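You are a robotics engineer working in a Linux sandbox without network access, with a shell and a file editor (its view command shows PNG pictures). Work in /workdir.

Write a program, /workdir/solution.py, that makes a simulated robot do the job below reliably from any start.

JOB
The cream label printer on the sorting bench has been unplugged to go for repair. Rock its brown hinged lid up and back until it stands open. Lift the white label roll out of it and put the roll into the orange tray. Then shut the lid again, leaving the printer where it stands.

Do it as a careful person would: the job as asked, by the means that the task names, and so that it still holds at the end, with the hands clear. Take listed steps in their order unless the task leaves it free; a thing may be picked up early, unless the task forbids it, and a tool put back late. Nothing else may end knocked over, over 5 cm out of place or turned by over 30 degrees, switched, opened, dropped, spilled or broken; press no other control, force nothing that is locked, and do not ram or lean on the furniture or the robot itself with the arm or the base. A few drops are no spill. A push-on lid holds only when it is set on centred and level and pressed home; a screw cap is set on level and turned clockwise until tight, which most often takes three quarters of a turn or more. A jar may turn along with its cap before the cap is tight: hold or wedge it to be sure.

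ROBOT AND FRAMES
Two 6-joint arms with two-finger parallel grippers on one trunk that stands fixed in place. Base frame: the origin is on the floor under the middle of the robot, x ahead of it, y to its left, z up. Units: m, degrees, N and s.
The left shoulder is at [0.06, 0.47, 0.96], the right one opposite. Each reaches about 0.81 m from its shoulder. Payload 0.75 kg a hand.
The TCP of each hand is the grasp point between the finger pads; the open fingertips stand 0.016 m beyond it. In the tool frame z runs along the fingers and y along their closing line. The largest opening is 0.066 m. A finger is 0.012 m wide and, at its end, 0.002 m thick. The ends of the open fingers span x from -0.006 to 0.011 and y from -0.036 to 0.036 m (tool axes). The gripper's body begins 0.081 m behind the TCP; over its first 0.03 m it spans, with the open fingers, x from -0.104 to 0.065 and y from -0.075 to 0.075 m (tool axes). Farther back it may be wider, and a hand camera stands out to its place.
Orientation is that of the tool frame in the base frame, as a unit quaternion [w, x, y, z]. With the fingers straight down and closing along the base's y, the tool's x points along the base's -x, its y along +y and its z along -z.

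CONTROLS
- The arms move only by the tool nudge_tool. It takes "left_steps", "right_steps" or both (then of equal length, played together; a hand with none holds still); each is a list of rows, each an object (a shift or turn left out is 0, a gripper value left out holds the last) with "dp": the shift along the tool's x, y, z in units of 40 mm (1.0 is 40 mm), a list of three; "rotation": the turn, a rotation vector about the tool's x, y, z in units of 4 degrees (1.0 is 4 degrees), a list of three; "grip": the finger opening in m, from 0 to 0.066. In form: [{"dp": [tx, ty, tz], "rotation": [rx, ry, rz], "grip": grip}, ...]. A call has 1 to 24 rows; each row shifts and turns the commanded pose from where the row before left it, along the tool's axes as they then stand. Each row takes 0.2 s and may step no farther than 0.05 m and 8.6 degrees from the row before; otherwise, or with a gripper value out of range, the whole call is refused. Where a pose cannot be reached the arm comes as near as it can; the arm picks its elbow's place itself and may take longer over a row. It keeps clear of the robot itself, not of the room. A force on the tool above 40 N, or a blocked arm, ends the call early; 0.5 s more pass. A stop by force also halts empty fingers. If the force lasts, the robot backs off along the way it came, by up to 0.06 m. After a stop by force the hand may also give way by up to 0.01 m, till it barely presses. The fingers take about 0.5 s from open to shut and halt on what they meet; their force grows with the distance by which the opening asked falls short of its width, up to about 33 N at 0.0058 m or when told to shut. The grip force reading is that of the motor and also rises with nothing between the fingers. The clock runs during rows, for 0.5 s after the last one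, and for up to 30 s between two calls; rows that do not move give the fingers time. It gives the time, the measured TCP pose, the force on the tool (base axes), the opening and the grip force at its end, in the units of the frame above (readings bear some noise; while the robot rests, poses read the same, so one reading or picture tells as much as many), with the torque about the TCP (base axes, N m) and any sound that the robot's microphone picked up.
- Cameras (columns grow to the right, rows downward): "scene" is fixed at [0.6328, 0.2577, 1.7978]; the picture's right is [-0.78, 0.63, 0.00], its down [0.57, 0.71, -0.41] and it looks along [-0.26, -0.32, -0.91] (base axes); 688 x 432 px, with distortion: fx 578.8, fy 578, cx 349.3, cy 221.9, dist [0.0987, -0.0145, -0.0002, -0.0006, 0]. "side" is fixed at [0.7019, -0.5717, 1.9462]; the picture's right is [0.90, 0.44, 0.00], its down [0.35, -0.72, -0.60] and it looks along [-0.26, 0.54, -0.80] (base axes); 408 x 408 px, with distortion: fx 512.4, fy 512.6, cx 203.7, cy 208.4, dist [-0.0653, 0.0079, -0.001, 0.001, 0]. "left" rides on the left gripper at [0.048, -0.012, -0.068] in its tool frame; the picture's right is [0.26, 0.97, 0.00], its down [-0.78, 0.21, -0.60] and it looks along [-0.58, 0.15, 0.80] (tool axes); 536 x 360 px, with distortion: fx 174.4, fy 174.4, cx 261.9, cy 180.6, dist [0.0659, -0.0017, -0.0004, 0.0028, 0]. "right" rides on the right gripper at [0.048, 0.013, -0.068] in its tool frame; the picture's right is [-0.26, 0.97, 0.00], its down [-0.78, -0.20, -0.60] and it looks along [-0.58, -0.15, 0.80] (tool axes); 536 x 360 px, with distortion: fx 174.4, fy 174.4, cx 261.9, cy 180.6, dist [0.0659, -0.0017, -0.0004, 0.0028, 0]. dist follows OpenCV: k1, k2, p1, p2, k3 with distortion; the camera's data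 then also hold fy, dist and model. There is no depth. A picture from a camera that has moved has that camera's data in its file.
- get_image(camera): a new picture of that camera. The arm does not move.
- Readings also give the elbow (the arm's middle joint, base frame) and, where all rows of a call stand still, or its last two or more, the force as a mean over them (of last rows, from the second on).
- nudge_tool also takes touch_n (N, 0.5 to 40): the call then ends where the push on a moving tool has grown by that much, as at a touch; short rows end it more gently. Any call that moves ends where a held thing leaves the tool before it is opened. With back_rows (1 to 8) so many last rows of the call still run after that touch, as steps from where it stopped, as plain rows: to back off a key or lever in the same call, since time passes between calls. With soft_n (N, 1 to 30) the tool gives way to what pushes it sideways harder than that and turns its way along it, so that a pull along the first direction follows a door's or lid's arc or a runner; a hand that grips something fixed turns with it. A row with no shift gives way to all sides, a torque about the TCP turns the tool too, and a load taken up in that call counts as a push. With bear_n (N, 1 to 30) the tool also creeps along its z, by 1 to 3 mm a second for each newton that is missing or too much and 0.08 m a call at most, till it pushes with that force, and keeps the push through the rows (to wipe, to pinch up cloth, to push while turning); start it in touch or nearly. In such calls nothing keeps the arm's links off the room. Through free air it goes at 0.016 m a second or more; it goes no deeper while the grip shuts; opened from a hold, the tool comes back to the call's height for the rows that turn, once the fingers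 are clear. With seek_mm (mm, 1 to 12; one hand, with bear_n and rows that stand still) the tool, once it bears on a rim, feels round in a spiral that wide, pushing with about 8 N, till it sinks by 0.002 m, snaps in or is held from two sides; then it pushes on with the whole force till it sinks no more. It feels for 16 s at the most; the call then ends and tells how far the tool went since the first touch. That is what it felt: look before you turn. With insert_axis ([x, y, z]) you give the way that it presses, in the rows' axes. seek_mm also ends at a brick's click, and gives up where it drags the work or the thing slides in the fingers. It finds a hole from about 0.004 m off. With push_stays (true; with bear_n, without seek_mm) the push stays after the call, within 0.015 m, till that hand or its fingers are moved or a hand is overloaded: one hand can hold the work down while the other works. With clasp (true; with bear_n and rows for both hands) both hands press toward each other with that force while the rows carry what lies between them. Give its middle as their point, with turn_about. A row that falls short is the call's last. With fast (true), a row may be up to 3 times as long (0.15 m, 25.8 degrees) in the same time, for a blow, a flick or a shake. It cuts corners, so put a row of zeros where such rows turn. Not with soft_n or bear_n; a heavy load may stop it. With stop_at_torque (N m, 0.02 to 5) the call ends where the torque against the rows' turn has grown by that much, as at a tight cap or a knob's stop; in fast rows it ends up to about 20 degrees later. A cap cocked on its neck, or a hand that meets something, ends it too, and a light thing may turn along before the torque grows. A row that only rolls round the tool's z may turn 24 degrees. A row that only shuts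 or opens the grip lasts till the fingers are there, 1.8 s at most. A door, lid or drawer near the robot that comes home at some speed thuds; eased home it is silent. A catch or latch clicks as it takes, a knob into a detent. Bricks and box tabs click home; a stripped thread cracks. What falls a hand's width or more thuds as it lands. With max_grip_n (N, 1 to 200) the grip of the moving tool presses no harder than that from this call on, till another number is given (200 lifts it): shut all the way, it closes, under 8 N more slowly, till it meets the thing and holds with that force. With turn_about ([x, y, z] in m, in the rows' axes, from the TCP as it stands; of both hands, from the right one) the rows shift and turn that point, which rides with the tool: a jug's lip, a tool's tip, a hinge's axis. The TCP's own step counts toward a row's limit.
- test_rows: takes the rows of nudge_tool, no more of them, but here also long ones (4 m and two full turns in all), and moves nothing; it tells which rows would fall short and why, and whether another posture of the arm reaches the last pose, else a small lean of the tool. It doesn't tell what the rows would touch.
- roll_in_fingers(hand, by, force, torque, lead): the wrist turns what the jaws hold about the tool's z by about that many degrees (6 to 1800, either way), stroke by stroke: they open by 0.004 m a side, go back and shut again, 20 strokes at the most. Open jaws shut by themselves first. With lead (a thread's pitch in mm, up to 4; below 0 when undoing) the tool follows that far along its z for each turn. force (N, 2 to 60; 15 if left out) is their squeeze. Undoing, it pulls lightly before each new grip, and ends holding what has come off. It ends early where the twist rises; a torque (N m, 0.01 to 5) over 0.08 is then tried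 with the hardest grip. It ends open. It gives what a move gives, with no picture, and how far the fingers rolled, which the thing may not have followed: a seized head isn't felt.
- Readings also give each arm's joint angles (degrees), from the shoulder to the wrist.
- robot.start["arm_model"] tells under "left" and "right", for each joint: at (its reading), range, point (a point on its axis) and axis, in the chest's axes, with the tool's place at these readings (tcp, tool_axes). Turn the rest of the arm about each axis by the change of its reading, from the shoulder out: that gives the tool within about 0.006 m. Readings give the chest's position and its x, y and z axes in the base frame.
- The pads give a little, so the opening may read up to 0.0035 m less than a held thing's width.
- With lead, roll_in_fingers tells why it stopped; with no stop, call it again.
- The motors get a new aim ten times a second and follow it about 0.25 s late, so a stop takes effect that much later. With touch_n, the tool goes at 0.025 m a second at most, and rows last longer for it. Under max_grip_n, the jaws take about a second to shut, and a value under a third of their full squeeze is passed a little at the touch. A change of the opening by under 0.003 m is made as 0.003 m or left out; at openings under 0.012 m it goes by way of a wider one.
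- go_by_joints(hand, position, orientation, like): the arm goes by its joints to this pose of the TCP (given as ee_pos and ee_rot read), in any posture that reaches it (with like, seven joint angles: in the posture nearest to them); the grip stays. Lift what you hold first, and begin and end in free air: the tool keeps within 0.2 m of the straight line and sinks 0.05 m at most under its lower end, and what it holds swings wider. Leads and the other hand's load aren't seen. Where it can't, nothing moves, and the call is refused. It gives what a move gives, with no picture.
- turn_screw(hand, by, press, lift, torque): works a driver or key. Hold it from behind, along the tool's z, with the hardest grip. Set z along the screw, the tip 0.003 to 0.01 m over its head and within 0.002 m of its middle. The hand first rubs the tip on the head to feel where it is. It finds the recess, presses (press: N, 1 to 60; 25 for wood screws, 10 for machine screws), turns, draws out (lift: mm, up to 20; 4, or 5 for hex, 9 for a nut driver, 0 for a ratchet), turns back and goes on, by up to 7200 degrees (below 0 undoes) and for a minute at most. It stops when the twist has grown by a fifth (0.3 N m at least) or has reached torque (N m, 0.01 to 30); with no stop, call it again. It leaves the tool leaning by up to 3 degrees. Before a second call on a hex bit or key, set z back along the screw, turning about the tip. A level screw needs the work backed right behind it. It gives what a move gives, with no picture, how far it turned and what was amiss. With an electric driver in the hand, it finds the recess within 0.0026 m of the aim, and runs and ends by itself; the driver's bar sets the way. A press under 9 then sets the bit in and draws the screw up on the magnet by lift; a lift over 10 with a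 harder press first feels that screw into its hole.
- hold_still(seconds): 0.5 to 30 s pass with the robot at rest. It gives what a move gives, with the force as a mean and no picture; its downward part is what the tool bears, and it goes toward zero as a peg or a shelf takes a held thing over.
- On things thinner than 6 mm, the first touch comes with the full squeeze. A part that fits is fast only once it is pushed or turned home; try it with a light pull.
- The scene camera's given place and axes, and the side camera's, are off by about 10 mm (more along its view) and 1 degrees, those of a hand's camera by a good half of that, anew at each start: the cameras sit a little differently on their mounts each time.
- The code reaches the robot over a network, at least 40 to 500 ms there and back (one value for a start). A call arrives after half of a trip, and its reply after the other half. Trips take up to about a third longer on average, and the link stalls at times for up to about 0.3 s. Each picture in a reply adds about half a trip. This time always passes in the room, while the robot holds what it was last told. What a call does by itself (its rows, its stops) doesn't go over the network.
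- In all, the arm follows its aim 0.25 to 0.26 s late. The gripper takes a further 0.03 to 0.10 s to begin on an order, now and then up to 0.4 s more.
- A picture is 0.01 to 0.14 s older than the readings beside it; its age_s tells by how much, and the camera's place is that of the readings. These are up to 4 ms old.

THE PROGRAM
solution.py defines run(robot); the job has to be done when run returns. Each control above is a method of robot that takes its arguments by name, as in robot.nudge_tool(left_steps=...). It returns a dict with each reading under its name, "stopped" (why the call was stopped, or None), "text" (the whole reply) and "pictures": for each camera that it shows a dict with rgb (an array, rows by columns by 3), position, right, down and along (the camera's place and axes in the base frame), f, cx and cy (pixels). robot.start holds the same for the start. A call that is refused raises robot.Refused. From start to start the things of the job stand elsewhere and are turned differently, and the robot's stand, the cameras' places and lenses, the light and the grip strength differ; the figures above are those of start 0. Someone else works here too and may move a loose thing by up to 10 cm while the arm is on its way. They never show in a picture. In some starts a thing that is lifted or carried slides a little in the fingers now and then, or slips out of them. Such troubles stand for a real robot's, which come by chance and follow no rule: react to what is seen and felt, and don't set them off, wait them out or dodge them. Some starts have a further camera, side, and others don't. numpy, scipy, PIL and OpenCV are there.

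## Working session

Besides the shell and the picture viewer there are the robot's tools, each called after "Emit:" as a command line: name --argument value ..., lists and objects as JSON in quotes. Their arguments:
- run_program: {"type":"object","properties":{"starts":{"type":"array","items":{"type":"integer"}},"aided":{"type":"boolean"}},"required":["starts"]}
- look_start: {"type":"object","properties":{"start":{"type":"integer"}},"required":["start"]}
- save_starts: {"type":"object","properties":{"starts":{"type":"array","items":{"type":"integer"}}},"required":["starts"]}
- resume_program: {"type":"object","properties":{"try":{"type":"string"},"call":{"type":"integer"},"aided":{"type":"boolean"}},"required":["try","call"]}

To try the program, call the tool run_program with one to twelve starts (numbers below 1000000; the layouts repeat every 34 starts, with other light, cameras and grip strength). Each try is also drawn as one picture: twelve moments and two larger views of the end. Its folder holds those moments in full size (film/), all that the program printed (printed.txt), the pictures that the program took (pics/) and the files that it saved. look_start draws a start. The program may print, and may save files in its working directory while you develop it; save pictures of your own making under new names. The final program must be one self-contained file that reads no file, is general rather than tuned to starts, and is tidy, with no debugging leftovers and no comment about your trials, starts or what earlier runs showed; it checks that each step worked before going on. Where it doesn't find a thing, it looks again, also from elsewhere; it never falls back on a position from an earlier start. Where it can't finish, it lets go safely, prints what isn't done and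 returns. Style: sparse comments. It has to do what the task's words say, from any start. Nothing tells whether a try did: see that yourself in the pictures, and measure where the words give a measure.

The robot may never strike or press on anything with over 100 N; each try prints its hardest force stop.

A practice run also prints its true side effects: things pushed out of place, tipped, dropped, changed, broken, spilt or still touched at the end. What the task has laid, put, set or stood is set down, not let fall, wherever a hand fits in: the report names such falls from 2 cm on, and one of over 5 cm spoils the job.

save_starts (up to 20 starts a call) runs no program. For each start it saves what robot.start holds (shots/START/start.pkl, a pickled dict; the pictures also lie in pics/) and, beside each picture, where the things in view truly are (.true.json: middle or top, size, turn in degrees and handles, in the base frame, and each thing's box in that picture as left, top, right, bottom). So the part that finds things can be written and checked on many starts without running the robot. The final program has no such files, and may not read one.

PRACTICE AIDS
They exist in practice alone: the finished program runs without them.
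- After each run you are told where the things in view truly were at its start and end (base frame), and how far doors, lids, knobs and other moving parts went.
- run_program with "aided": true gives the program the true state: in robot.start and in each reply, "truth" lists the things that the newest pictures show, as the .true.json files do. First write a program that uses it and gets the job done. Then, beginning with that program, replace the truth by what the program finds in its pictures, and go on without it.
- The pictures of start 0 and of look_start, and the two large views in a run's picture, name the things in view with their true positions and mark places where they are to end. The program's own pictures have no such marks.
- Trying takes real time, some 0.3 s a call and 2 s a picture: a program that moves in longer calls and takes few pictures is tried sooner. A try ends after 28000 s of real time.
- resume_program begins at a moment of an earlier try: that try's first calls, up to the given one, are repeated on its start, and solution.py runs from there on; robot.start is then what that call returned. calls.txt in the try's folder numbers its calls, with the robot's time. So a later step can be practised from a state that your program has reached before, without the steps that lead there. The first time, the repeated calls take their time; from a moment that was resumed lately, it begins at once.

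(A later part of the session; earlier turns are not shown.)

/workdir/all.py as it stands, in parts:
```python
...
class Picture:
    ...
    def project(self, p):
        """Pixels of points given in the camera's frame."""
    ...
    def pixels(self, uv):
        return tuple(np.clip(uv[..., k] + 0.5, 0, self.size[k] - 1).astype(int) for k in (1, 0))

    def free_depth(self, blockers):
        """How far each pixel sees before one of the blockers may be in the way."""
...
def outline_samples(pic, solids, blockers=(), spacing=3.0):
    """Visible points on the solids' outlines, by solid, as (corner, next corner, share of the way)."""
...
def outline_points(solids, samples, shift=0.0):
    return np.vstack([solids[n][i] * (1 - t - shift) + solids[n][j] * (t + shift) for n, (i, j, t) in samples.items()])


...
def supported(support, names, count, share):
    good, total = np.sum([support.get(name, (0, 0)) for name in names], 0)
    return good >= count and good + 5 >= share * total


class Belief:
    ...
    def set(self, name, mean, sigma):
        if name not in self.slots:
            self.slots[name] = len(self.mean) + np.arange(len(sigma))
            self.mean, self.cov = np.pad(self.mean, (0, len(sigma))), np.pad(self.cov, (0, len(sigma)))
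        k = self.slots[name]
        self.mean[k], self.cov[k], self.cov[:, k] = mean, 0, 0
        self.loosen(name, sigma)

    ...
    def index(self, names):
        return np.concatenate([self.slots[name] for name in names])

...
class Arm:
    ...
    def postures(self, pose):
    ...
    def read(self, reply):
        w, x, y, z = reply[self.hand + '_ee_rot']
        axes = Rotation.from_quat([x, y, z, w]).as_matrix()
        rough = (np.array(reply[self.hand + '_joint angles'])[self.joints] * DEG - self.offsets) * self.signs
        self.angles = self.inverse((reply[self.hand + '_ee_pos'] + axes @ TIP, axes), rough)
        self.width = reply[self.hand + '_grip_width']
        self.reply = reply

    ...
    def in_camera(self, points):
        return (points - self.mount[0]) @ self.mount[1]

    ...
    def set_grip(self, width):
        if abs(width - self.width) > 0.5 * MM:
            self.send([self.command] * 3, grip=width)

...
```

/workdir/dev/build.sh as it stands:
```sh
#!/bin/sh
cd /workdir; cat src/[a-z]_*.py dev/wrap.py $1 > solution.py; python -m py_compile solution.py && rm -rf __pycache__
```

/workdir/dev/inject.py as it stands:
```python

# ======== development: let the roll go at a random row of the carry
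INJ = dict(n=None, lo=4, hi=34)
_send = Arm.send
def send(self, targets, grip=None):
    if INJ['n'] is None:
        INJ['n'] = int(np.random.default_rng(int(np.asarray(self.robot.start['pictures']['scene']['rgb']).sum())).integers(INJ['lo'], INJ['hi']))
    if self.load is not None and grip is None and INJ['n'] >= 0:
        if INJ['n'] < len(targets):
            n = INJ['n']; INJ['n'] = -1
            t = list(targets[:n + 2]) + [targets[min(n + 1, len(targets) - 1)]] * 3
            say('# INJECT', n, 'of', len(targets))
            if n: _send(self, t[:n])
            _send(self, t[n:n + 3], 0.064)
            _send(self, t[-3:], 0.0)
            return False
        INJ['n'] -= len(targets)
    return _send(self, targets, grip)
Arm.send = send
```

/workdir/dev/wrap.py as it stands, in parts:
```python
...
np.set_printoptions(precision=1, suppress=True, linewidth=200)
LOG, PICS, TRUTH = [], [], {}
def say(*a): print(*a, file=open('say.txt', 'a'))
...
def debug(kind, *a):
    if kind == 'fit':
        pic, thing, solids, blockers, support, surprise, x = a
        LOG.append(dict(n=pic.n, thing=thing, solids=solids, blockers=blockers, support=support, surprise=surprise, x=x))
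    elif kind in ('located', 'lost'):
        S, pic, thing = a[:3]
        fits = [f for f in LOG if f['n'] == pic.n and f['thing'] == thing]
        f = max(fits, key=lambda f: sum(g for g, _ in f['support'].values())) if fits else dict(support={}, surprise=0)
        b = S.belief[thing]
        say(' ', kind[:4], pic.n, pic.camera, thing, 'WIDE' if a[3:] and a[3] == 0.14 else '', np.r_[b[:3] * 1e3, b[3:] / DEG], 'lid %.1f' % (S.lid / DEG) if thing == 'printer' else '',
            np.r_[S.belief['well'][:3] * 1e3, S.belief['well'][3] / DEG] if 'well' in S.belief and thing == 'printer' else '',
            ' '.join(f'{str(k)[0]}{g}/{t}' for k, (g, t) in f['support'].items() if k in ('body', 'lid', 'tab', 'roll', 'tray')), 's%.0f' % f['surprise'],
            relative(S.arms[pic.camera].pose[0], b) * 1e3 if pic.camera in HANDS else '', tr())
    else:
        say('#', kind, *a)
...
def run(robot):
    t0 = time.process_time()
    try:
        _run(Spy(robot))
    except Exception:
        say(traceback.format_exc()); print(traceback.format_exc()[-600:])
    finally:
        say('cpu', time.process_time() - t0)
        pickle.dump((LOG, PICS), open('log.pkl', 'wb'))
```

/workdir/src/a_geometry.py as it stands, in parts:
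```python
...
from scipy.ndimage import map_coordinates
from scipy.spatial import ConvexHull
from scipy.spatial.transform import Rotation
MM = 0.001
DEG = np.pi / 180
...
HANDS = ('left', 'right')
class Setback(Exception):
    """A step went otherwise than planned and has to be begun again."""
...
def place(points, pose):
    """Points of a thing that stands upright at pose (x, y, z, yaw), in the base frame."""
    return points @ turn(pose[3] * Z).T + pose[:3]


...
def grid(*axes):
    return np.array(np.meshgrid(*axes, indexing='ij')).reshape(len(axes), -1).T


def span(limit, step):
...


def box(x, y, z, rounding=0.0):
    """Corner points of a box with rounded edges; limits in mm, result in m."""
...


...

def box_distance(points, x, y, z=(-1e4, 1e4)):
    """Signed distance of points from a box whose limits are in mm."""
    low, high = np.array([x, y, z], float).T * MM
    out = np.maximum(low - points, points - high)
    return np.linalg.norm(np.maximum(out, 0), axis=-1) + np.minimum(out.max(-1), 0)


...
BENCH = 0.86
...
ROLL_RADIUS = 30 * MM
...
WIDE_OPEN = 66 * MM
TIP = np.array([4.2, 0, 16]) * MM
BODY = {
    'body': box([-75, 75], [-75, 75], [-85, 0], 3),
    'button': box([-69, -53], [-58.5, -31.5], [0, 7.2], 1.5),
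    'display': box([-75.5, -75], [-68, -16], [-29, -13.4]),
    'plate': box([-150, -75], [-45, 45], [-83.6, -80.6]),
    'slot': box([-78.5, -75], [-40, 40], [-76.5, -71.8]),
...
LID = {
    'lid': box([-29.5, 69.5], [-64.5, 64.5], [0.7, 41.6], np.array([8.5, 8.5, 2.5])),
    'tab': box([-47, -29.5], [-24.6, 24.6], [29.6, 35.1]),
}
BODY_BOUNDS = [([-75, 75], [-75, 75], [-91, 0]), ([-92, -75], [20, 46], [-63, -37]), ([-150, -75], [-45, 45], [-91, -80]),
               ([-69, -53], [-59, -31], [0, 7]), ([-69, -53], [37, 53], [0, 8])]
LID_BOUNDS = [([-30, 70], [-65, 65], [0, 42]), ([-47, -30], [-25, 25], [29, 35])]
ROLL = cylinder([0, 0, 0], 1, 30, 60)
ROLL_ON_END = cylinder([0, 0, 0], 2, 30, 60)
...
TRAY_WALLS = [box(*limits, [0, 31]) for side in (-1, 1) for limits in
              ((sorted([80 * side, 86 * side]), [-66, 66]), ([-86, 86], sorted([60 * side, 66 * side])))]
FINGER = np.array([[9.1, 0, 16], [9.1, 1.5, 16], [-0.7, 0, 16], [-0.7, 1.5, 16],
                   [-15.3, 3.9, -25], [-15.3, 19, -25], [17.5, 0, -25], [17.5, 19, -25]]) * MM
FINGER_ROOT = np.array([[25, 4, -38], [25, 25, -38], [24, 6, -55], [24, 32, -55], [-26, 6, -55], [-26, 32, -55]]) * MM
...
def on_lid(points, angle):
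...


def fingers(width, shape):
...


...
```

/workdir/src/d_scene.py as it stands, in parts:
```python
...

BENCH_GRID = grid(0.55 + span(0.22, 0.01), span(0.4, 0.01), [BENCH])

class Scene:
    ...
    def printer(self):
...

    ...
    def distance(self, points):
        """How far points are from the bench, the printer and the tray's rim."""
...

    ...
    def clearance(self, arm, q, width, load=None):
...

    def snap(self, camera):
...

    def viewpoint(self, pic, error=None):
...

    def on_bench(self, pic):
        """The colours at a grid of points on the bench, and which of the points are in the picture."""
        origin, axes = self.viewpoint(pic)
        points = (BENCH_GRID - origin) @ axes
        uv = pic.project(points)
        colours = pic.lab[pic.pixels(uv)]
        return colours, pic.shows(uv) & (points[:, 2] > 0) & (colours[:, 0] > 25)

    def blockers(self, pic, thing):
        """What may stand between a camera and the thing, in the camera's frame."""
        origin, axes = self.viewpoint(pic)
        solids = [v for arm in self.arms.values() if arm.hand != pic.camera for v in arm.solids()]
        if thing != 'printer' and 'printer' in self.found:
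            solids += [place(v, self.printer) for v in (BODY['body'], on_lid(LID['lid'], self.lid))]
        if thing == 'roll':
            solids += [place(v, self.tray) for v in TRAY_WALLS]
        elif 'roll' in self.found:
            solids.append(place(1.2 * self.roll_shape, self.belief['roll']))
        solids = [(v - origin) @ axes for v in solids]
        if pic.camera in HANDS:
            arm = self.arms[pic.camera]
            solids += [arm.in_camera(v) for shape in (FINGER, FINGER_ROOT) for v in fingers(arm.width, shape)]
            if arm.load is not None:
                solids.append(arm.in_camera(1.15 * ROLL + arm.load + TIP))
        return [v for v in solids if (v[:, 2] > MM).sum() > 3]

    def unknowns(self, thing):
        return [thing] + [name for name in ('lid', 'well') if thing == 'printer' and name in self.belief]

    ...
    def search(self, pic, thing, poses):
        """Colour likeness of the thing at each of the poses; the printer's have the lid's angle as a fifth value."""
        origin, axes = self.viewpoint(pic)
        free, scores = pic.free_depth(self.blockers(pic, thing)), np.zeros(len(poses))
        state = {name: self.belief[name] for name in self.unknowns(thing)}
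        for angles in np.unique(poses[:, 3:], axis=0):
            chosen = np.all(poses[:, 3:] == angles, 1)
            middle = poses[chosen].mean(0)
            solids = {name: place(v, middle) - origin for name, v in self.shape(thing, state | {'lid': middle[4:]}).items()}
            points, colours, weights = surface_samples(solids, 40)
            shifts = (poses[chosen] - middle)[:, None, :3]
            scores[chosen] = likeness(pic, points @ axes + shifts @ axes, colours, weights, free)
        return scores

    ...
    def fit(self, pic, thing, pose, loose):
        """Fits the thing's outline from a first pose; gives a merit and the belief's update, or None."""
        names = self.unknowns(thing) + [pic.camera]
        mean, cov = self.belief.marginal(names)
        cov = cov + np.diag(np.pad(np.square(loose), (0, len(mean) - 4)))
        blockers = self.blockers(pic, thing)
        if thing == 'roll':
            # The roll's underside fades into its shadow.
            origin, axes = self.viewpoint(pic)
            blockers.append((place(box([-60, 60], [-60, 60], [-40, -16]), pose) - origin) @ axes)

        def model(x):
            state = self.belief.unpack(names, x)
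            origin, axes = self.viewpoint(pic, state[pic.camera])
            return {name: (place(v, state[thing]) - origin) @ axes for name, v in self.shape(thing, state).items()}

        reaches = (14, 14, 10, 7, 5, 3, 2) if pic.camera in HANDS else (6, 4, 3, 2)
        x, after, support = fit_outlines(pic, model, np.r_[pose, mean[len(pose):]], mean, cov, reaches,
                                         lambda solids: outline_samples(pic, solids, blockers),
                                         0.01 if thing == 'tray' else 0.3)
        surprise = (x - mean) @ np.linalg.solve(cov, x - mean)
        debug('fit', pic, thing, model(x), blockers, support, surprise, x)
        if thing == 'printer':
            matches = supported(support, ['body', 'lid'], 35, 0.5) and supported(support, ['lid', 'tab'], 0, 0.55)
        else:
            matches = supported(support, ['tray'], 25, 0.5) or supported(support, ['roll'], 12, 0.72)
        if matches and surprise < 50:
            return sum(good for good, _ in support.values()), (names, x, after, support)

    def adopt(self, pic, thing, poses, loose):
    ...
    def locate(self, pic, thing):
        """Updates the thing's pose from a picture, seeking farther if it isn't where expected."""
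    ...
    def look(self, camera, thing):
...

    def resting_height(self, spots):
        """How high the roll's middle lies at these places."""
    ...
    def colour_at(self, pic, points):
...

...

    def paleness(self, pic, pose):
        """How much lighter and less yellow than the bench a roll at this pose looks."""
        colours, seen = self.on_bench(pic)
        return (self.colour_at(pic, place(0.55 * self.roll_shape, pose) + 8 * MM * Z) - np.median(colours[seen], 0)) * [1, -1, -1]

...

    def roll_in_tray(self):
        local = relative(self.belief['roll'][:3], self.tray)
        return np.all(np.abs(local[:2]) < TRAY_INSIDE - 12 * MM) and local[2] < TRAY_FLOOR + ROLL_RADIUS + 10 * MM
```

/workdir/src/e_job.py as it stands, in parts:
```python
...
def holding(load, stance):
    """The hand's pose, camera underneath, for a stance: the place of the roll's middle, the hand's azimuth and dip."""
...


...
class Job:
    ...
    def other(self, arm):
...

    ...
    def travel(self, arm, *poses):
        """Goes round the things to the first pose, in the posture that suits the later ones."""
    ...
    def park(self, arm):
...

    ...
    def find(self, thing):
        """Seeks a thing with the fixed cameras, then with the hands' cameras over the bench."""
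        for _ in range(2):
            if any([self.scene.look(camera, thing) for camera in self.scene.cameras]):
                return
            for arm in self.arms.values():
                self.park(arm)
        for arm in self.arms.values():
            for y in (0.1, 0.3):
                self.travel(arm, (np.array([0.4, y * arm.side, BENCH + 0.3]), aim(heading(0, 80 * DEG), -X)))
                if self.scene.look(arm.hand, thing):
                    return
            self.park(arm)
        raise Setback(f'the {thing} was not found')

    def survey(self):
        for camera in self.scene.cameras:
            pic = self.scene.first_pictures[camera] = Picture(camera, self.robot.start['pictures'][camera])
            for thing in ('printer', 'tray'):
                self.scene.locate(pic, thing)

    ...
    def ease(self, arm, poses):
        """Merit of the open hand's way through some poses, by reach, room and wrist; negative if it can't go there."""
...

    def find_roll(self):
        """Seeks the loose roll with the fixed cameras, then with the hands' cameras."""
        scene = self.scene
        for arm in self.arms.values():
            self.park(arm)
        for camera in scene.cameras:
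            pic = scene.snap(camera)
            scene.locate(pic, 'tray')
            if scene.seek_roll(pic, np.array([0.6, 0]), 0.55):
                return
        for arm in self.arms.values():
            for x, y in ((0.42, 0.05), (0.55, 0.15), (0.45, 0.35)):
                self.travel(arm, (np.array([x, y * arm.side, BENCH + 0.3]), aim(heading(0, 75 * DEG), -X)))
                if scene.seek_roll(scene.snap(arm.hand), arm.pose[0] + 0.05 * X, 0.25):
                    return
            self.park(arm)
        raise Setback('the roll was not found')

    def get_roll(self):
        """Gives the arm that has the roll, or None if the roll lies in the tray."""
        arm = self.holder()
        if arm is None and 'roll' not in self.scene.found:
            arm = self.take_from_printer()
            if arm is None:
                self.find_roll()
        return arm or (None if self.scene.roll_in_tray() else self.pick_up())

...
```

View /workdir/pics/b.jpg

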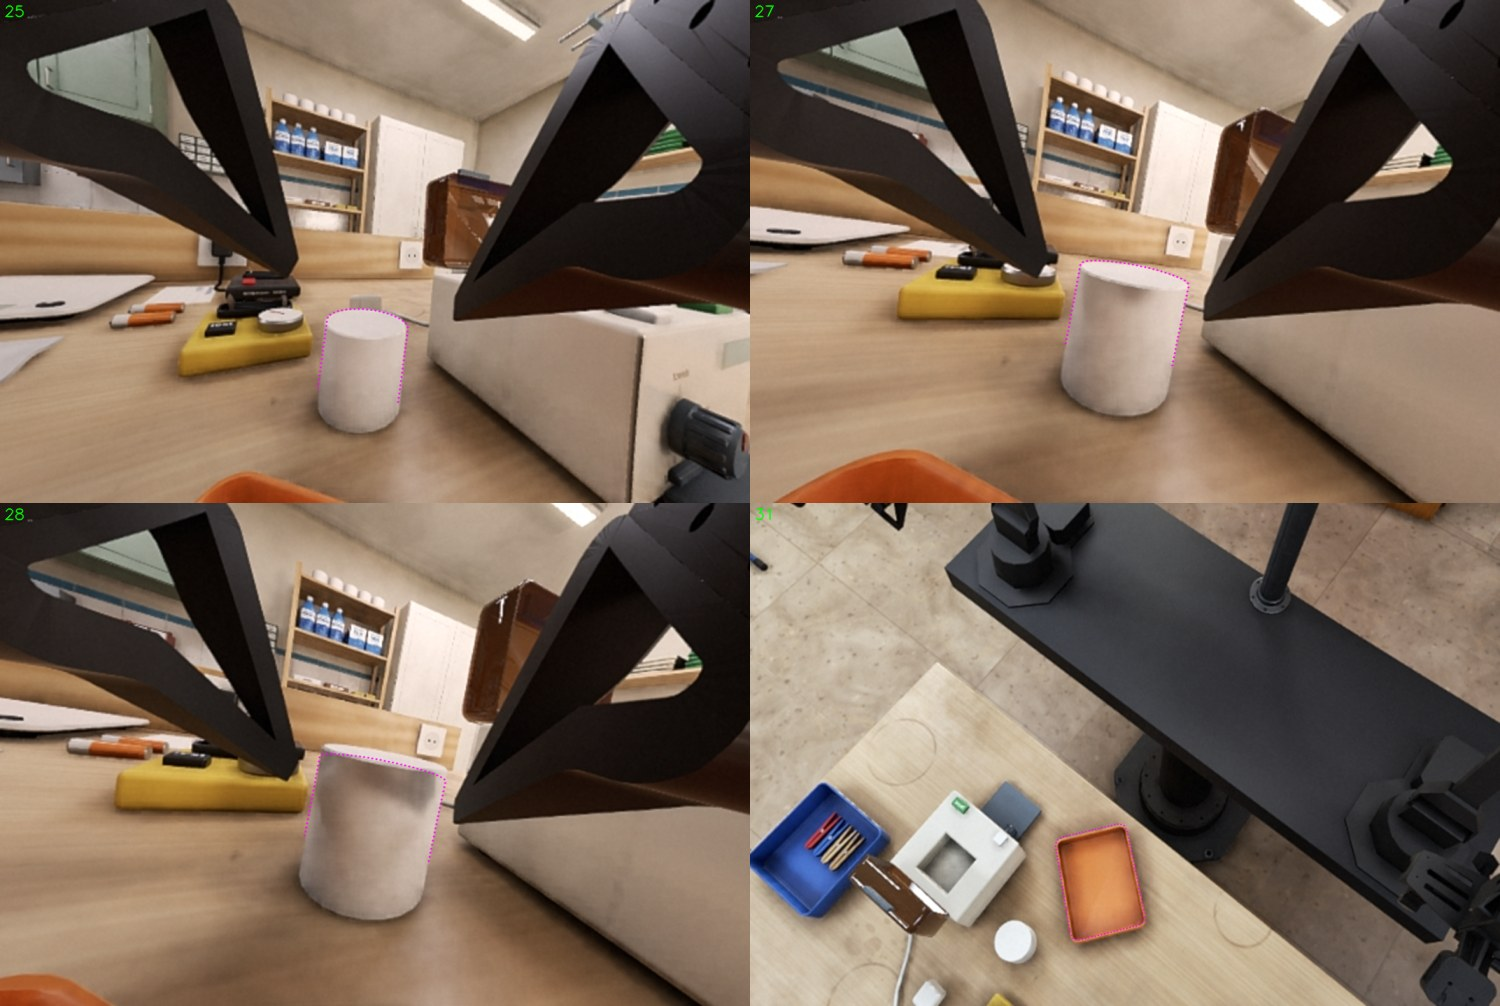

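View /workdir/pics/a.jpg

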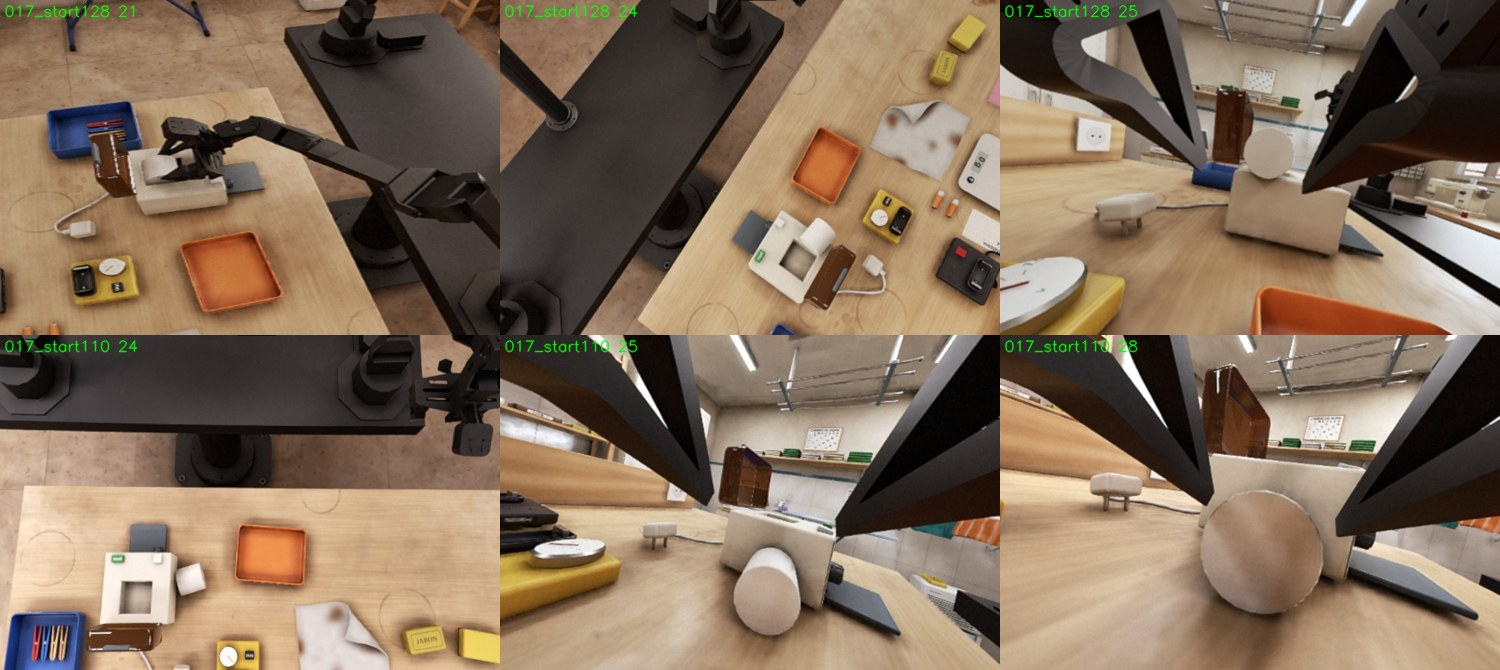

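```bash
cd /workdir && python - <<'E'
p='src/a_geometry.py'; s=open(p).read()
s=s.replace("from scipy.spatial import ConvexHull","from scipy.spatial import ConvexHull, KDTree")
s=s.replace('''def box_distance(''','''def box_edges(x, y, z):
    corners = box(x, y, z)
    return np.vstack([np.linspace(corners[i], corners[i + k], 80) for k in (1, 2, 4) for i in range(8) if not i & k])


def box_distance(''')
s=s.replace('''LID_BOUNDS =''','''WELL_RIM = ([-11, 55], [-35, 35], [0, 0])
LID_BOUNDS =''')
open(p,'w').write(s)

p='src/d_scene.py'; s=open(p).read()
a=s.index("    def blockers("); b=s.index("    def unknowns(")
s=s[:a]+'''    def in_view(self, pic, points):
        origin, axes = self.viewpoint(pic)
        return (points - origin) @ axes

    def blockers(self, pic, thing=None):
        """The arms, and the things other than the one named, as solids in the camera's frame."""
        solids = [v for arm in self.arms.values() if arm.hand != pic.camera for v in arm.solids()]
        if thing in ('tray', 'roll') and 'printer' in self.found:
            solids += [place(v, self.printer) for v in (BODY['body'], on_lid(LID['lid'], self.lid))]
        if thing == 'roll':
            solids += [place(v, self.tray) for v in TRAY_WALLS]
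        elif thing and 'roll' in self.found:
            solids.append(place(1.2 * self.roll_shape, self.belief['roll']))
        solids = [self.in_view(pic, v) for v in solids]
        if pic.camera in HANDS:
            arm = self.arms[pic.camera]
            solids += [arm.in_camera(v) for shape in (FINGER, FINGER_ROOT) for v in fingers(arm.width, shape)]
            if arm.load is not None:
                solids.append(arm.in_camera(1.15 * ROLL + arm.load + TIP))
        return [v for v in solids if (v[:, 2] > MM).sum() > 3]

'''+s[b:]
s=s.replace('''        origin, axes = self.viewpoint(pic)
        points = (BENCH_GRID - origin) @ axes
''','''        points = self.in_view(pic, BENCH_GRID)
''')
s=s.replace("pic.free_depth(self.blockers(pic, thing)), np.zeros","pic.free_depth(self.blockers(pic, None if thing == 'roll' else thing)), np.zeros")
s=s.replace('''            origin, axes = self.viewpoint(pic)
            blockers.append((place(box([-60, 60], [-60, 60], [-40, -16]), pose) - origin) @ axes)
''','''            blockers.append(self.in_view(pic, place(box([-60, 60], [-60, 60], [-40, -16]), pose)))
''')
s=s.replace("supported(support, ['roll'], 12, 0.72)","supported(support, ['roll'], 12, 0.55)")
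s=s.replace('''        origin, axes = self.viewpoint(pic)
        return np.median(pic.lab[pic.pixels(pic.project((points - origin) @ axes))], 0)
''','''        return np.median(pic.lab[pic.pixels(pic.project(self.in_view(pic, points)))], 0)
''')
a=s.index("    def paleness("); b=s.index("    def roll_in_tray(")
s=s[:a]+'''    def roll_merit(self, pic, pose, good, total):
        """How surely an outline is the roll's: it has to be whiter than the bench and not made of the printer's edges."""
        colours, seen = self.on_bench(pic)
        paler = self.colour_at(pic, place(0.5 * self.roll_shape, pose) + 12 * MM * Z) - np.median(colours[seen], 0)
        edges = np.vstack([box_edges(*BODY_BOUNDS[0]), box_edges(*WELL_RIM), on_lid(box_edges(*LID_BOUNDS[0]), self.lid)])
        solids = {'roll': self.in_view(pic, place(self.roll_shape, pose))}
        outline = pic.project(outline_points(solids, outline_samples(pic, solids)))
        shared = total * np.mean(KDTree(pic.project(self.in_view(pic, place(edges, self.printer)))).query(outline)[0] < 2)
        debug('cand', pic.n, pose[:3] * 1e3, int(pose[3] / DEG), self.roll_shape is ROLL, good, total, 'shared %.0f' % shared, paler, 'merit %.2f' % ((good - shared) / (total - shared + 5)))
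        return (good - shared) / (total - shared + 5) * (paler[0] > -5 and paler[2] < -4)

    def roll_candidates(self, pic, centre, reach):
        """Where the loose roll may lie, on its side or on end, within reach of a point: (merit, pose, shape), best first."""
        debug('state', self, pic, centre, reach)
        self.found.discard('roll')
        spots = centre[:2] + grid(span(reach, 0.012), span(reach, 0.012))
        spots = np.c_[spots, self.resting_height(spots)]
        if pic.camera in self.first_pictures:
            change = cv2.blur(np.linalg.norm(pic.lab - self.first_pictures[pic.camera].lab, axis=-1), (13, 13))
            spots = spots[change[pic.pixels(pic.project(self.in_view(pic, spots)))] > 8]
        options = []
        for self.roll_shape, yaws in ((ROLL, span(75 * DEG, 25 * DEG)), (ROLL_ON_END, [0])) * (len(spots) > 0):
            poses = np.vstack([np.c_[spots, np.full(len(spots), yaw)] for yaw in yaws])
            scores = self.search(pic, 'roll', poses)
            for _ in range(4 + 2 * len(yaws)):
                score, pose = scores.max(), poses[scores.argmax()]
                scores[(np.linalg.norm(poses[:, :3] - pose[:3], axis=1) < 0.03) & (np.abs(poses[:, 3] - pose[3]) < 30 * DEG)] = 0
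                self.belief.set('roll', pose, ROLL_DOUBT)
                fit = score > 0.35 and self.fit(pic, 'roll', pose, np.zeros(4))
                if fit:
                    _, (_, x, _, support) = fit
                    options.append((self.roll_merit(pic, x[:4], *support['roll']), x[:4], self.roll_shape))
        return sorted((option for option in options if option[0] > 0.5), key=lambda option: -option[0])

    def seek_roll(self, pic, centre, reach):
        for _, pose, self.roll_shape in self.roll_candidates(pic, centre, reach):
            self.belief.set('roll', pose, ROLL_DOUBT)
            if self.adopt(pic, 'roll', [pose], np.zeros(4)):
                return True
        return False

'''+s[b:]
s=s.replace('''BENCH_GRID = grid''','''ROLL_DOUBT = [12 * MM, 12 * MM, 3 * MM, 15 * DEG]
BENCH_GRID = grid''')
open(p,'w').write(s)

p='src/e_job.py'; s=open(p).read()
a=s.index("    def find_roll("); b=s.index("    def get_roll(")
s=s[:a]+'''    def find_roll(self):
        """Looks from a hand at the places that the fixed cameras suggest, then at the rest of the bench."""
        scene, options = self.scene, []
        for arm in self.arms.values():
            self.park(arm)
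        for camera in scene.cameras:
            pic = scene.snap(camera)
            scene.locate(pic, 'printer')
            scene.locate(pic, 'tray')
            options += scene.roll_candidates(pic, np.array([0.6, 0]), 0.55)
        places = [pose[:3] for _, pose, _ in sorted(options, key=lambda option: -option[0])[:4]]
        places += [scene.printer[:3]] + list(grid([0.42, 0.62], [0.1, -0.1, 0.3, -0.3], [BENCH + ROLL_RADIUS]))
        for k, point in enumerate(places):
            if all(np.linalg.norm(point - earlier) > 0.05 for earlier in places[:k]):
                arm = self.view(point)
                if arm and scene.seek_roll(scene.snap(arm.hand), point, 0.13):
                    return
        raise Setback('the roll was not found')

'''+s[b:]
s=s.replace('''    def survey(self):''','''    def view(self, point):
        """Brings a hand's camera, well above the things, to bear on a point; gives that arm, or None."""
        options = []
        for arm in self.arms.values():
            outward = point - arm.shoulder
            for azimuth, dip in grid(np.arctan2(outward[1], outward[0]) + span(40 * DEG, 20 * DEG), [55 * DEG, 70 * DEG]):
                pose = holding(np.array([45, 0, 160]) * MM, np.r_[point, azimuth, dip])
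                merit = self.ease(arm, [pose])
                if merit > 0:
                    sight = self.scene.distance(np.linspace(pose[0] - 0.08 * pose[1][:, 2], point + 0.02 * Z, 20)).min()
                    gap = self.scene.clearance(arm, arm.postures(pose)[0], WIDE_OPEN)
                    options.append((merit + min(sight, 0.02) + min(gap, 0.05) - 0.02 * np.linalg.norm(outward), arm, pose))
        if not options:
            return None
        _, arm, pose = max(options, key=lambda option: option[0])
        self.park(self.other(arm))
        arm.set_grip(WIDE_OPEN)
        self.travel(arm, pose)
        return arm

    def survey(self):''')
a=s.index("        for arm in self.arms.values():\n            for y in (0.1, 0.3):"); b=s.index("        raise Setback(f'the {thing} was not found')")
s=s[:a]+'''        for point in grid([0.5], [0.1, -0.1, 0.3, -0.3], [BENCH + 0.1]):
            arm = self.view(point)
            if arm and self.scene.look(arm.hand, thing):
                return
'''+s[b:]
open(p,'w').write(s)

p='dev/wrap.py'; s=open(p).read()
s=s.replace('''    elif kind in ('located', 'lost'):''','''    elif kind == 'state':
        S, pic, centre, reach = a
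        import copy
        STATES.append(copy.deepcopy(dict(n=pic.n, centre=centre, reach=reach, belief=vars(S.belief), found=S.found, first={c: p.n for c, p in S.first_pictures.items()},
            arms={h: {k: v for k, v in vars(m).items() if k not in ('robot', 'belief', 'reply')} for h, m in S.arms.items()}, truth=TRUTH.get('label roll'))))
    elif kind in ('located', 'lost'):''')
s=s.replace("LOG, PICS, TRUTH = [], [], {}","LOG, PICS, TRUTH, STATES = [], [], {}, []")
s=s.replace("        pickle.dump((LOG, PICS), open('log.pkl', 'wb'))","        pickle.dump((LOG, PICS), open('log.pkl', 'wb')); pickle.dump(STATES, open('states.pkl', 'wb'))")
open(p,'w').write(s)
E
cat > dev/sum.sh <<'E'
#!/bin/sh
# short digest of runs
for d in /workdir/runs/$1*; do echo "== $(basename $d) $(grep -c . $d/say.txt) lines, $(tail -1 $d/say.txt | cut -c1-9)"; grep -vE "^# (carry|cand|tray)" $d/say.txt | grep -E "^#|lost|stopped|REFUSED|Error|reach|thud|tilt|loca .* roll  .*WIDE|printer WIDE" | sed 's/  */ /g' | cut -c1-${2:-190} | head -${3:-14}; done
E
sed -i 's/_send(self, t\[n:n + 3\], 0.064)/_send(self, t[n:n + 3], 0.066)/' dev/inject.py; sh dev/build.sh dev/inject.py; df -h /workdir | tail -1; du -sh runs
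```

```text
/dev/vda        252G  3.1G   79G   4% /
1.7G	runs
```

Emit:
run_program --starts '[128,123,140,145,155,166]' --aided true

```text
start 128: the program ran to its end; ended at 256 s after 187 calls; force stops 0; side effects: none; picture: runs/018_start128/film.png
truly, at the start (base frame, m): printer lid middle [0.562, 0.02, 0.981], turned to -0.0 degrees (shut 0.0, open 95.0); lost property tray middle [0.508, 0.275, 0.875], turned 93.0 degrees; printer switch middle [0.483, 0.065, 0.954], turned to -0.0 degrees (shut 0.0, open 18.0); print button middle [0.484, -0.025, 0.954], slid to -0.0 (shut 0.0, open 0.004); label dial middle [0.462, 0.053, 0.901], turned to 0.0 degrees (shut 0.0, open 180.0); label printer middle [0.508, 0.02, 0.905], turned -90.0 degrees
truly, at the end (base frame, m): printer lid middle [0.649, 0.02, 1.007], turned to 94.6 degrees (shut 0.0, open 95.0); label roll middle [0.565, 0.021, 0.962], turned -85.0 degrees; lost property tray middle [0.508, 0.275, 0.875], turned 93.0 degrees
truly, parts that move: printer lid turns from 0 (shut) to 95 (open) degrees: -0 at the start, -0 to 95 on the way, 94.6 at the end; printer switch turns from 0 (shut) to 18 (open) degrees: -0 at the start, -0 to -0 on the way, -0 at the end; print button slides from 0 (shut) to 4 (open) mm: -0 at the start, -0 to -0 on the way, -0 at the end; label dial turns from 0 (shut) to 180 (open) degrees: 0 at the start, 0 to 0 on the way, 0 at the end; peg jaw turns from 0 (shut) to 14 (open) degrees: -0 at the start, -0 to -0 on the way, -0 at the end; peg jaw turns from 0 (shut) to 14 (open) degrees: -0 at the start, -0 to -0 on the way, -0 at the end; tester button slides from 0 (shut) to 4 (open) mm: -0 at the start, -0 to -0 on the way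, -0 at the end; peg jaw turns from 0 (shut) to 14 (open) degrees: -0 at the start, -0 to -0 on the way, -0 at the end
Not done: put the roll into the tray; shut the lid (lost sight of the roll)

start 123: the program ran to its end; ended at 205 s after 162 calls; force stops 0; side effects: none; picture: runs/018_start123/film.png
truly, at the start (base frame, m): printer lid middle [0.612, -0.13, 0.981], turned to -0.0 degrees (shut 0.0, open 95.0); lost property tray middle [0.478, 0.08, 0.875], turned 50.0 degrees; print button middle [0.534, -0.175, 0.954], slid to -0.0 (shut 0.0, open 0.004); printer switch middle [0.533, -0.085, 0.954], turned to -0.0 degrees (shut 0.0, open 18.0); label dial middle [0.512, -0.097, 0.901], turned to 0.0 degrees (shut 0.0, open 180.0); label printer middle [0.558, -0.13, 0.905], turned -90.0 degrees
truly, at the end (base frame, m): printer lid middle [0.612, -0.13, 0.981], turned to -0.0 degrees (shut 0.0, open 95.0); label roll middle [0.48, 0.078, 0.894], turned -28.0 degrees; lost property tray middle [0.478, 0.08, 0.875], turned 50.0 degrees; print button middle [0.535, -0.175, 0.954], slid to -0.0 (shut 0.0, open 0.004)
truly, parts that move: printer lid turns from 0 (shut) to 95 (open) degrees: -0 at the start, -0 to 94.8 on the way, -0 at the end; print button slides from 0 (shut) to 4 (open) mm: -0 at the start, -0 to -0 on the way, -0 at the end; printer switch turns from 0 (shut) to 18 (open) degrees: -0 at the start, -0 to -0 on the way, -0 at the end; label dial turns from 0 (shut) to 180 (open) degrees: 0 at the start, 0 to 0 on the way, 0 at the end; peg jaw turns from 0 (shut) to 14 (open) degrees: -0 at the start, -0 to -0 on the way, -0 at the end; peg jaw turns from 0 (shut) to 14 (open) degrees: -0 at the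 start, -0 to -0 on the way, -0 at the end; peg jaw turns from 0 (shut) to 14 (open) degrees: -0 at the start, -0 to -0 on the way, -0 at the end; peg jaw turns from 0 (shut) to 14 (open) degrees: -0 at the start, -0 to -0 on the way, -0 at the end

start 140: the program ran to its end; ended at 139 s after 84 calls; force stops 0; side effects: label roll was let fall 5 cm into its place; picture: runs/018_start140/film.png
truly, at the start (base frame, m): printer lid middle [0.562, -0.08, 0.981], turned to -0.0 degrees (shut 0.0, open 95.0); lost property tray middle [0.397, 0.153, 0.875], turned -159.0 degrees; print button middle [0.484, -0.125, 0.954], slid to -0.0 (shut 0.0, open 0.004); printer switch middle [0.483, -0.035, 0.954], turned to -0.0 degrees (shut 0.0, open 18.0); label dial middle [0.462, -0.047, 0.901], turned to 0.0 degrees (shut 0.0, open 180.0); label printer middle [0.508, -0.08, 0.905], turned -90.0 degrees
truly, at the end (base frame, m): printer lid middle [0.562, -0.08, 0.981], turned to -0.0 degrees (shut 0.0, open 95.0); label roll middle [0.402, 0.15, 0.894], turned 137.0 degrees; lost property tray middle [0.397, 0.153, 0.875], turned -159.0 degrees
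truly, parts that move: printer lid turns from 0 (shut) to 95 (open) degrees: -0 at the start, -0 to 95 on the way, -0 at the end; print button slides from 0 (shut) to 4 (open) mm: -0 at the start, -0 to -0 on the way, -0 at the end; printer switch turns from 0 (shut) to 18 (open) degrees: -0 at the start, -0 to -0 on the way, -0 at the end; label dial turns from 0 (shut) to 180 (open) degrees: 0 at the start, 0 to 0 on the way, 0 at the end; peg jaw turns from 0 (shut) to 14 (open) degrees: -0 at the start, -0 to -0 on the way, -0 at the end; peg jaw turns from 0 (shut) to 14 (open) degrees: -0 at the start, -0 to -0 on the way, -0 at the end; peg jaw turns from 0 (shut) to 14 (open) degrees: -0 at the start, -0 to -0 on the way, -0 at the end; peg jaw turns from 0 (shut) to 14 (open) degrees: -0 at the start, -0 to -0 on the way, -0 at the end

start 145: the program ran to its end; ended at 170 s after 104 calls; force stops 0; side effects: none; picture: runs/018_start145/film.png
truly, at the start (base frame, m): printer lid middle [0.562, 0.02, 0.981], turned to -0.0 degrees (shut 0.0, open 95.0); lost property tray middle [0.451, 0.35, 0.875], turned 50.0 degrees; printer switch middle [0.483, 0.065, 0.954], turned to -0.0 degrees (shut 0.0, open 18.0); label dial middle [0.462, 0.053, 0.901], turned to 0.0 degrees (shut 0.0, open 180.0); print button middle [0.484, -0.025, 0.954], slid to -0.0 (shut 0.0, open 0.004); label printer middle [0.508, 0.02, 0.905], turned -90.0 degrees
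truly, at the end (base frame, m): printer lid middle [0.562, 0.02, 0.981], turned to -0.0 degrees (shut 0.0, open 95.0); label roll middle [0.44, 0.338, 0.894], turned -122.0 degrees; lost property tray middle [0.451, 0.35, 0.875], turned 50.0 degrees
truly, parts that move: printer lid turns from 0 (shut) to 95 (open) degrees: -0 at the start, -0 to 95 on the way, -0 at the end; printer switch turns from 0 (shut) to 18 (open) degrees: -0 at the start, -0 to -0 on the way, -0 at the end; label dial turns from 0 (shut) to 180 (open) degrees: 0 at the start, 0 to 0 on the way, 0 at the end; print button slides from 0 (shut) to 4 (open) mm: -0 at the start, -0 to -0 on the way, -0 at the end; peg jaw turns from 0 (shut) to 14 (open) degrees: -0 at the start, -0 to -0 on the way, -0 at the end; tester button slides from 0 (shut) to 4 (open) mm: -0 at the start, -0 to -0 on the way, -0 at the end; peg jaw turns from 0 (shut) to 14 (open) degrees: -0 at the start, -0 to -0 on the way, -0 at the end; peg jaw turns from 0 (shut) to 14 (open) degrees: -0 at the start, -0 to -0 on the way, -0 at the end

start 155: the program ran to its end; ended at 175 s after 132 calls; force stops 0; side effects: none; picture: runs/018_start155/film.png
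truly, at the start (base frame, m): printer lid middle [0.562, -0.08, 0.981], turned to -0.0 degrees (shut 0.0, open 95.0); lost property tray middle [0.432, 0.231, 0.875], turned 36.0 degrees; print button middle [0.484, -0.125, 0.954], slid to -0.0 (shut 0.0, open 0.004); printer switch middle [0.483, -0.035, 0.954], turned to -0.0 degrees (shut 0.0, open 18.0); label dial middle [0.462, -0.047, 0.901], turned to 0.0 degrees (shut 0.0, open 180.0); label printer middle [0.508, -0.08, 0.905], turned -90.0 degrees
truly, at the end (base frame, m): printer lid middle [0.562, -0.08, 0.981], turned to -0.0 degrees (shut 0.0, open 95.0); label roll middle [0.437, 0.222, 0.894], turned -65.0 degrees; lost property tray middle [0.432, 0.231, 0.875], turned 36.0 degrees
truly, parts that move: printer lid turns from 0 (shut) to 95 (open) degrees: -0 at the start, -0 to 95 on the way, -0 at the end; print button slides from 0 (shut) to 4 (open) mm: -0 at the start, -0 to -0 on the way, -0 at the end; printer switch turns from 0 (shut) to 18 (open) degrees: -0 at the start, -0 to -0 on the way, -0 at the end; label dial turns from 0 (shut) to 180 (open) degrees: 0 at the start, 0 to 0 on the way, 0 at the end; peg jaw turns from 0 (shut) to 14 (open) degrees: -0 at the start, -0 to -0 on the way, -0 at the end; peg jaw turns from 0 (shut) to 14 (open) degrees: -0 at the start, -0 to -0 on the way, -0 at the end; peg jaw turns from 0 (shut) to 14 (open) degrees: -0 at the start, -0 to -0 on the way, -0 at the end; peg jaw turns from 0 (shut) to 14 (open) degrees: -0 at the start, -0 to -0 on the way, -0 at the end

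start 166: the program ran to its end; ended at 150 s after 107 calls; force stops 0; side effects: none; picture: runs/018_start166/film.png
truly, at the start (base frame, m): printer lid middle [0.562, 0.02, 0.981], turned to -0.0 degrees (shut 0.0, open 95.0); lost property tray middle [0.469, 0.315, 0.875], turned -82.0 degrees; printer switch middle [0.483, 0.065, 0.954], turned to -0.0 degrees (shut 0.0, open 18.0); label dial middle [0.462, 0.053, 0.901], turned to 0.0 degrees (shut 0.0, open 180.0); print button middle [0.484, -0.025, 0.954], slid to -0.0 (shut 0.0, open 0.004); label printer middle [0.508, 0.02, 0.905], turned -90.0 degrees
truly, at the end (base frame, m): printer lid middle [0.563, 0.021, 0.981], turned to -0.0 degrees (shut 0.0, open 95.0); label roll middle [0.466, 0.311, 0.893], turned -82.0 degrees; lost property tray middle [0.469, 0.315, 0.875], turned -82.0 degrees
truly, parts that move: printer lid turns from 0 (shut) to 95 (open) degrees: -0 at the start, -0 to 95 on the way, -0 at the end; printer switch turns from 0 (shut) to 18 (open) degrees: -0 at the start, -0 to -0 on the way, -0 at the end; label dial turns from 0 (shut) to 180 (open) degrees: 0 at the start, 0 to 0 on the way, 0 at the end; print button slides from 0 (shut) to 4 (open) mm: -0 at the start, -0 to -0 on the way, -0 at the end; peg jaw turns from 0 (shut) to 14 (open) degrees: -0 at the start, -0 to -0 on the way, -0 at the end; tester button slides from 0 (shut) to 4 (open) mm: -0 at the start, -0 to -0 on the way, -0 at the end; peg jaw turns from 0 (shut) to 14 (open) degrees: -0 at the start, -0 to -0 on the way, -0 at the end; peg jaw turns from 0 (shut) to 14 (open) degrees: -0 at the start, -0 to -0 on the way, -0 at the end
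```

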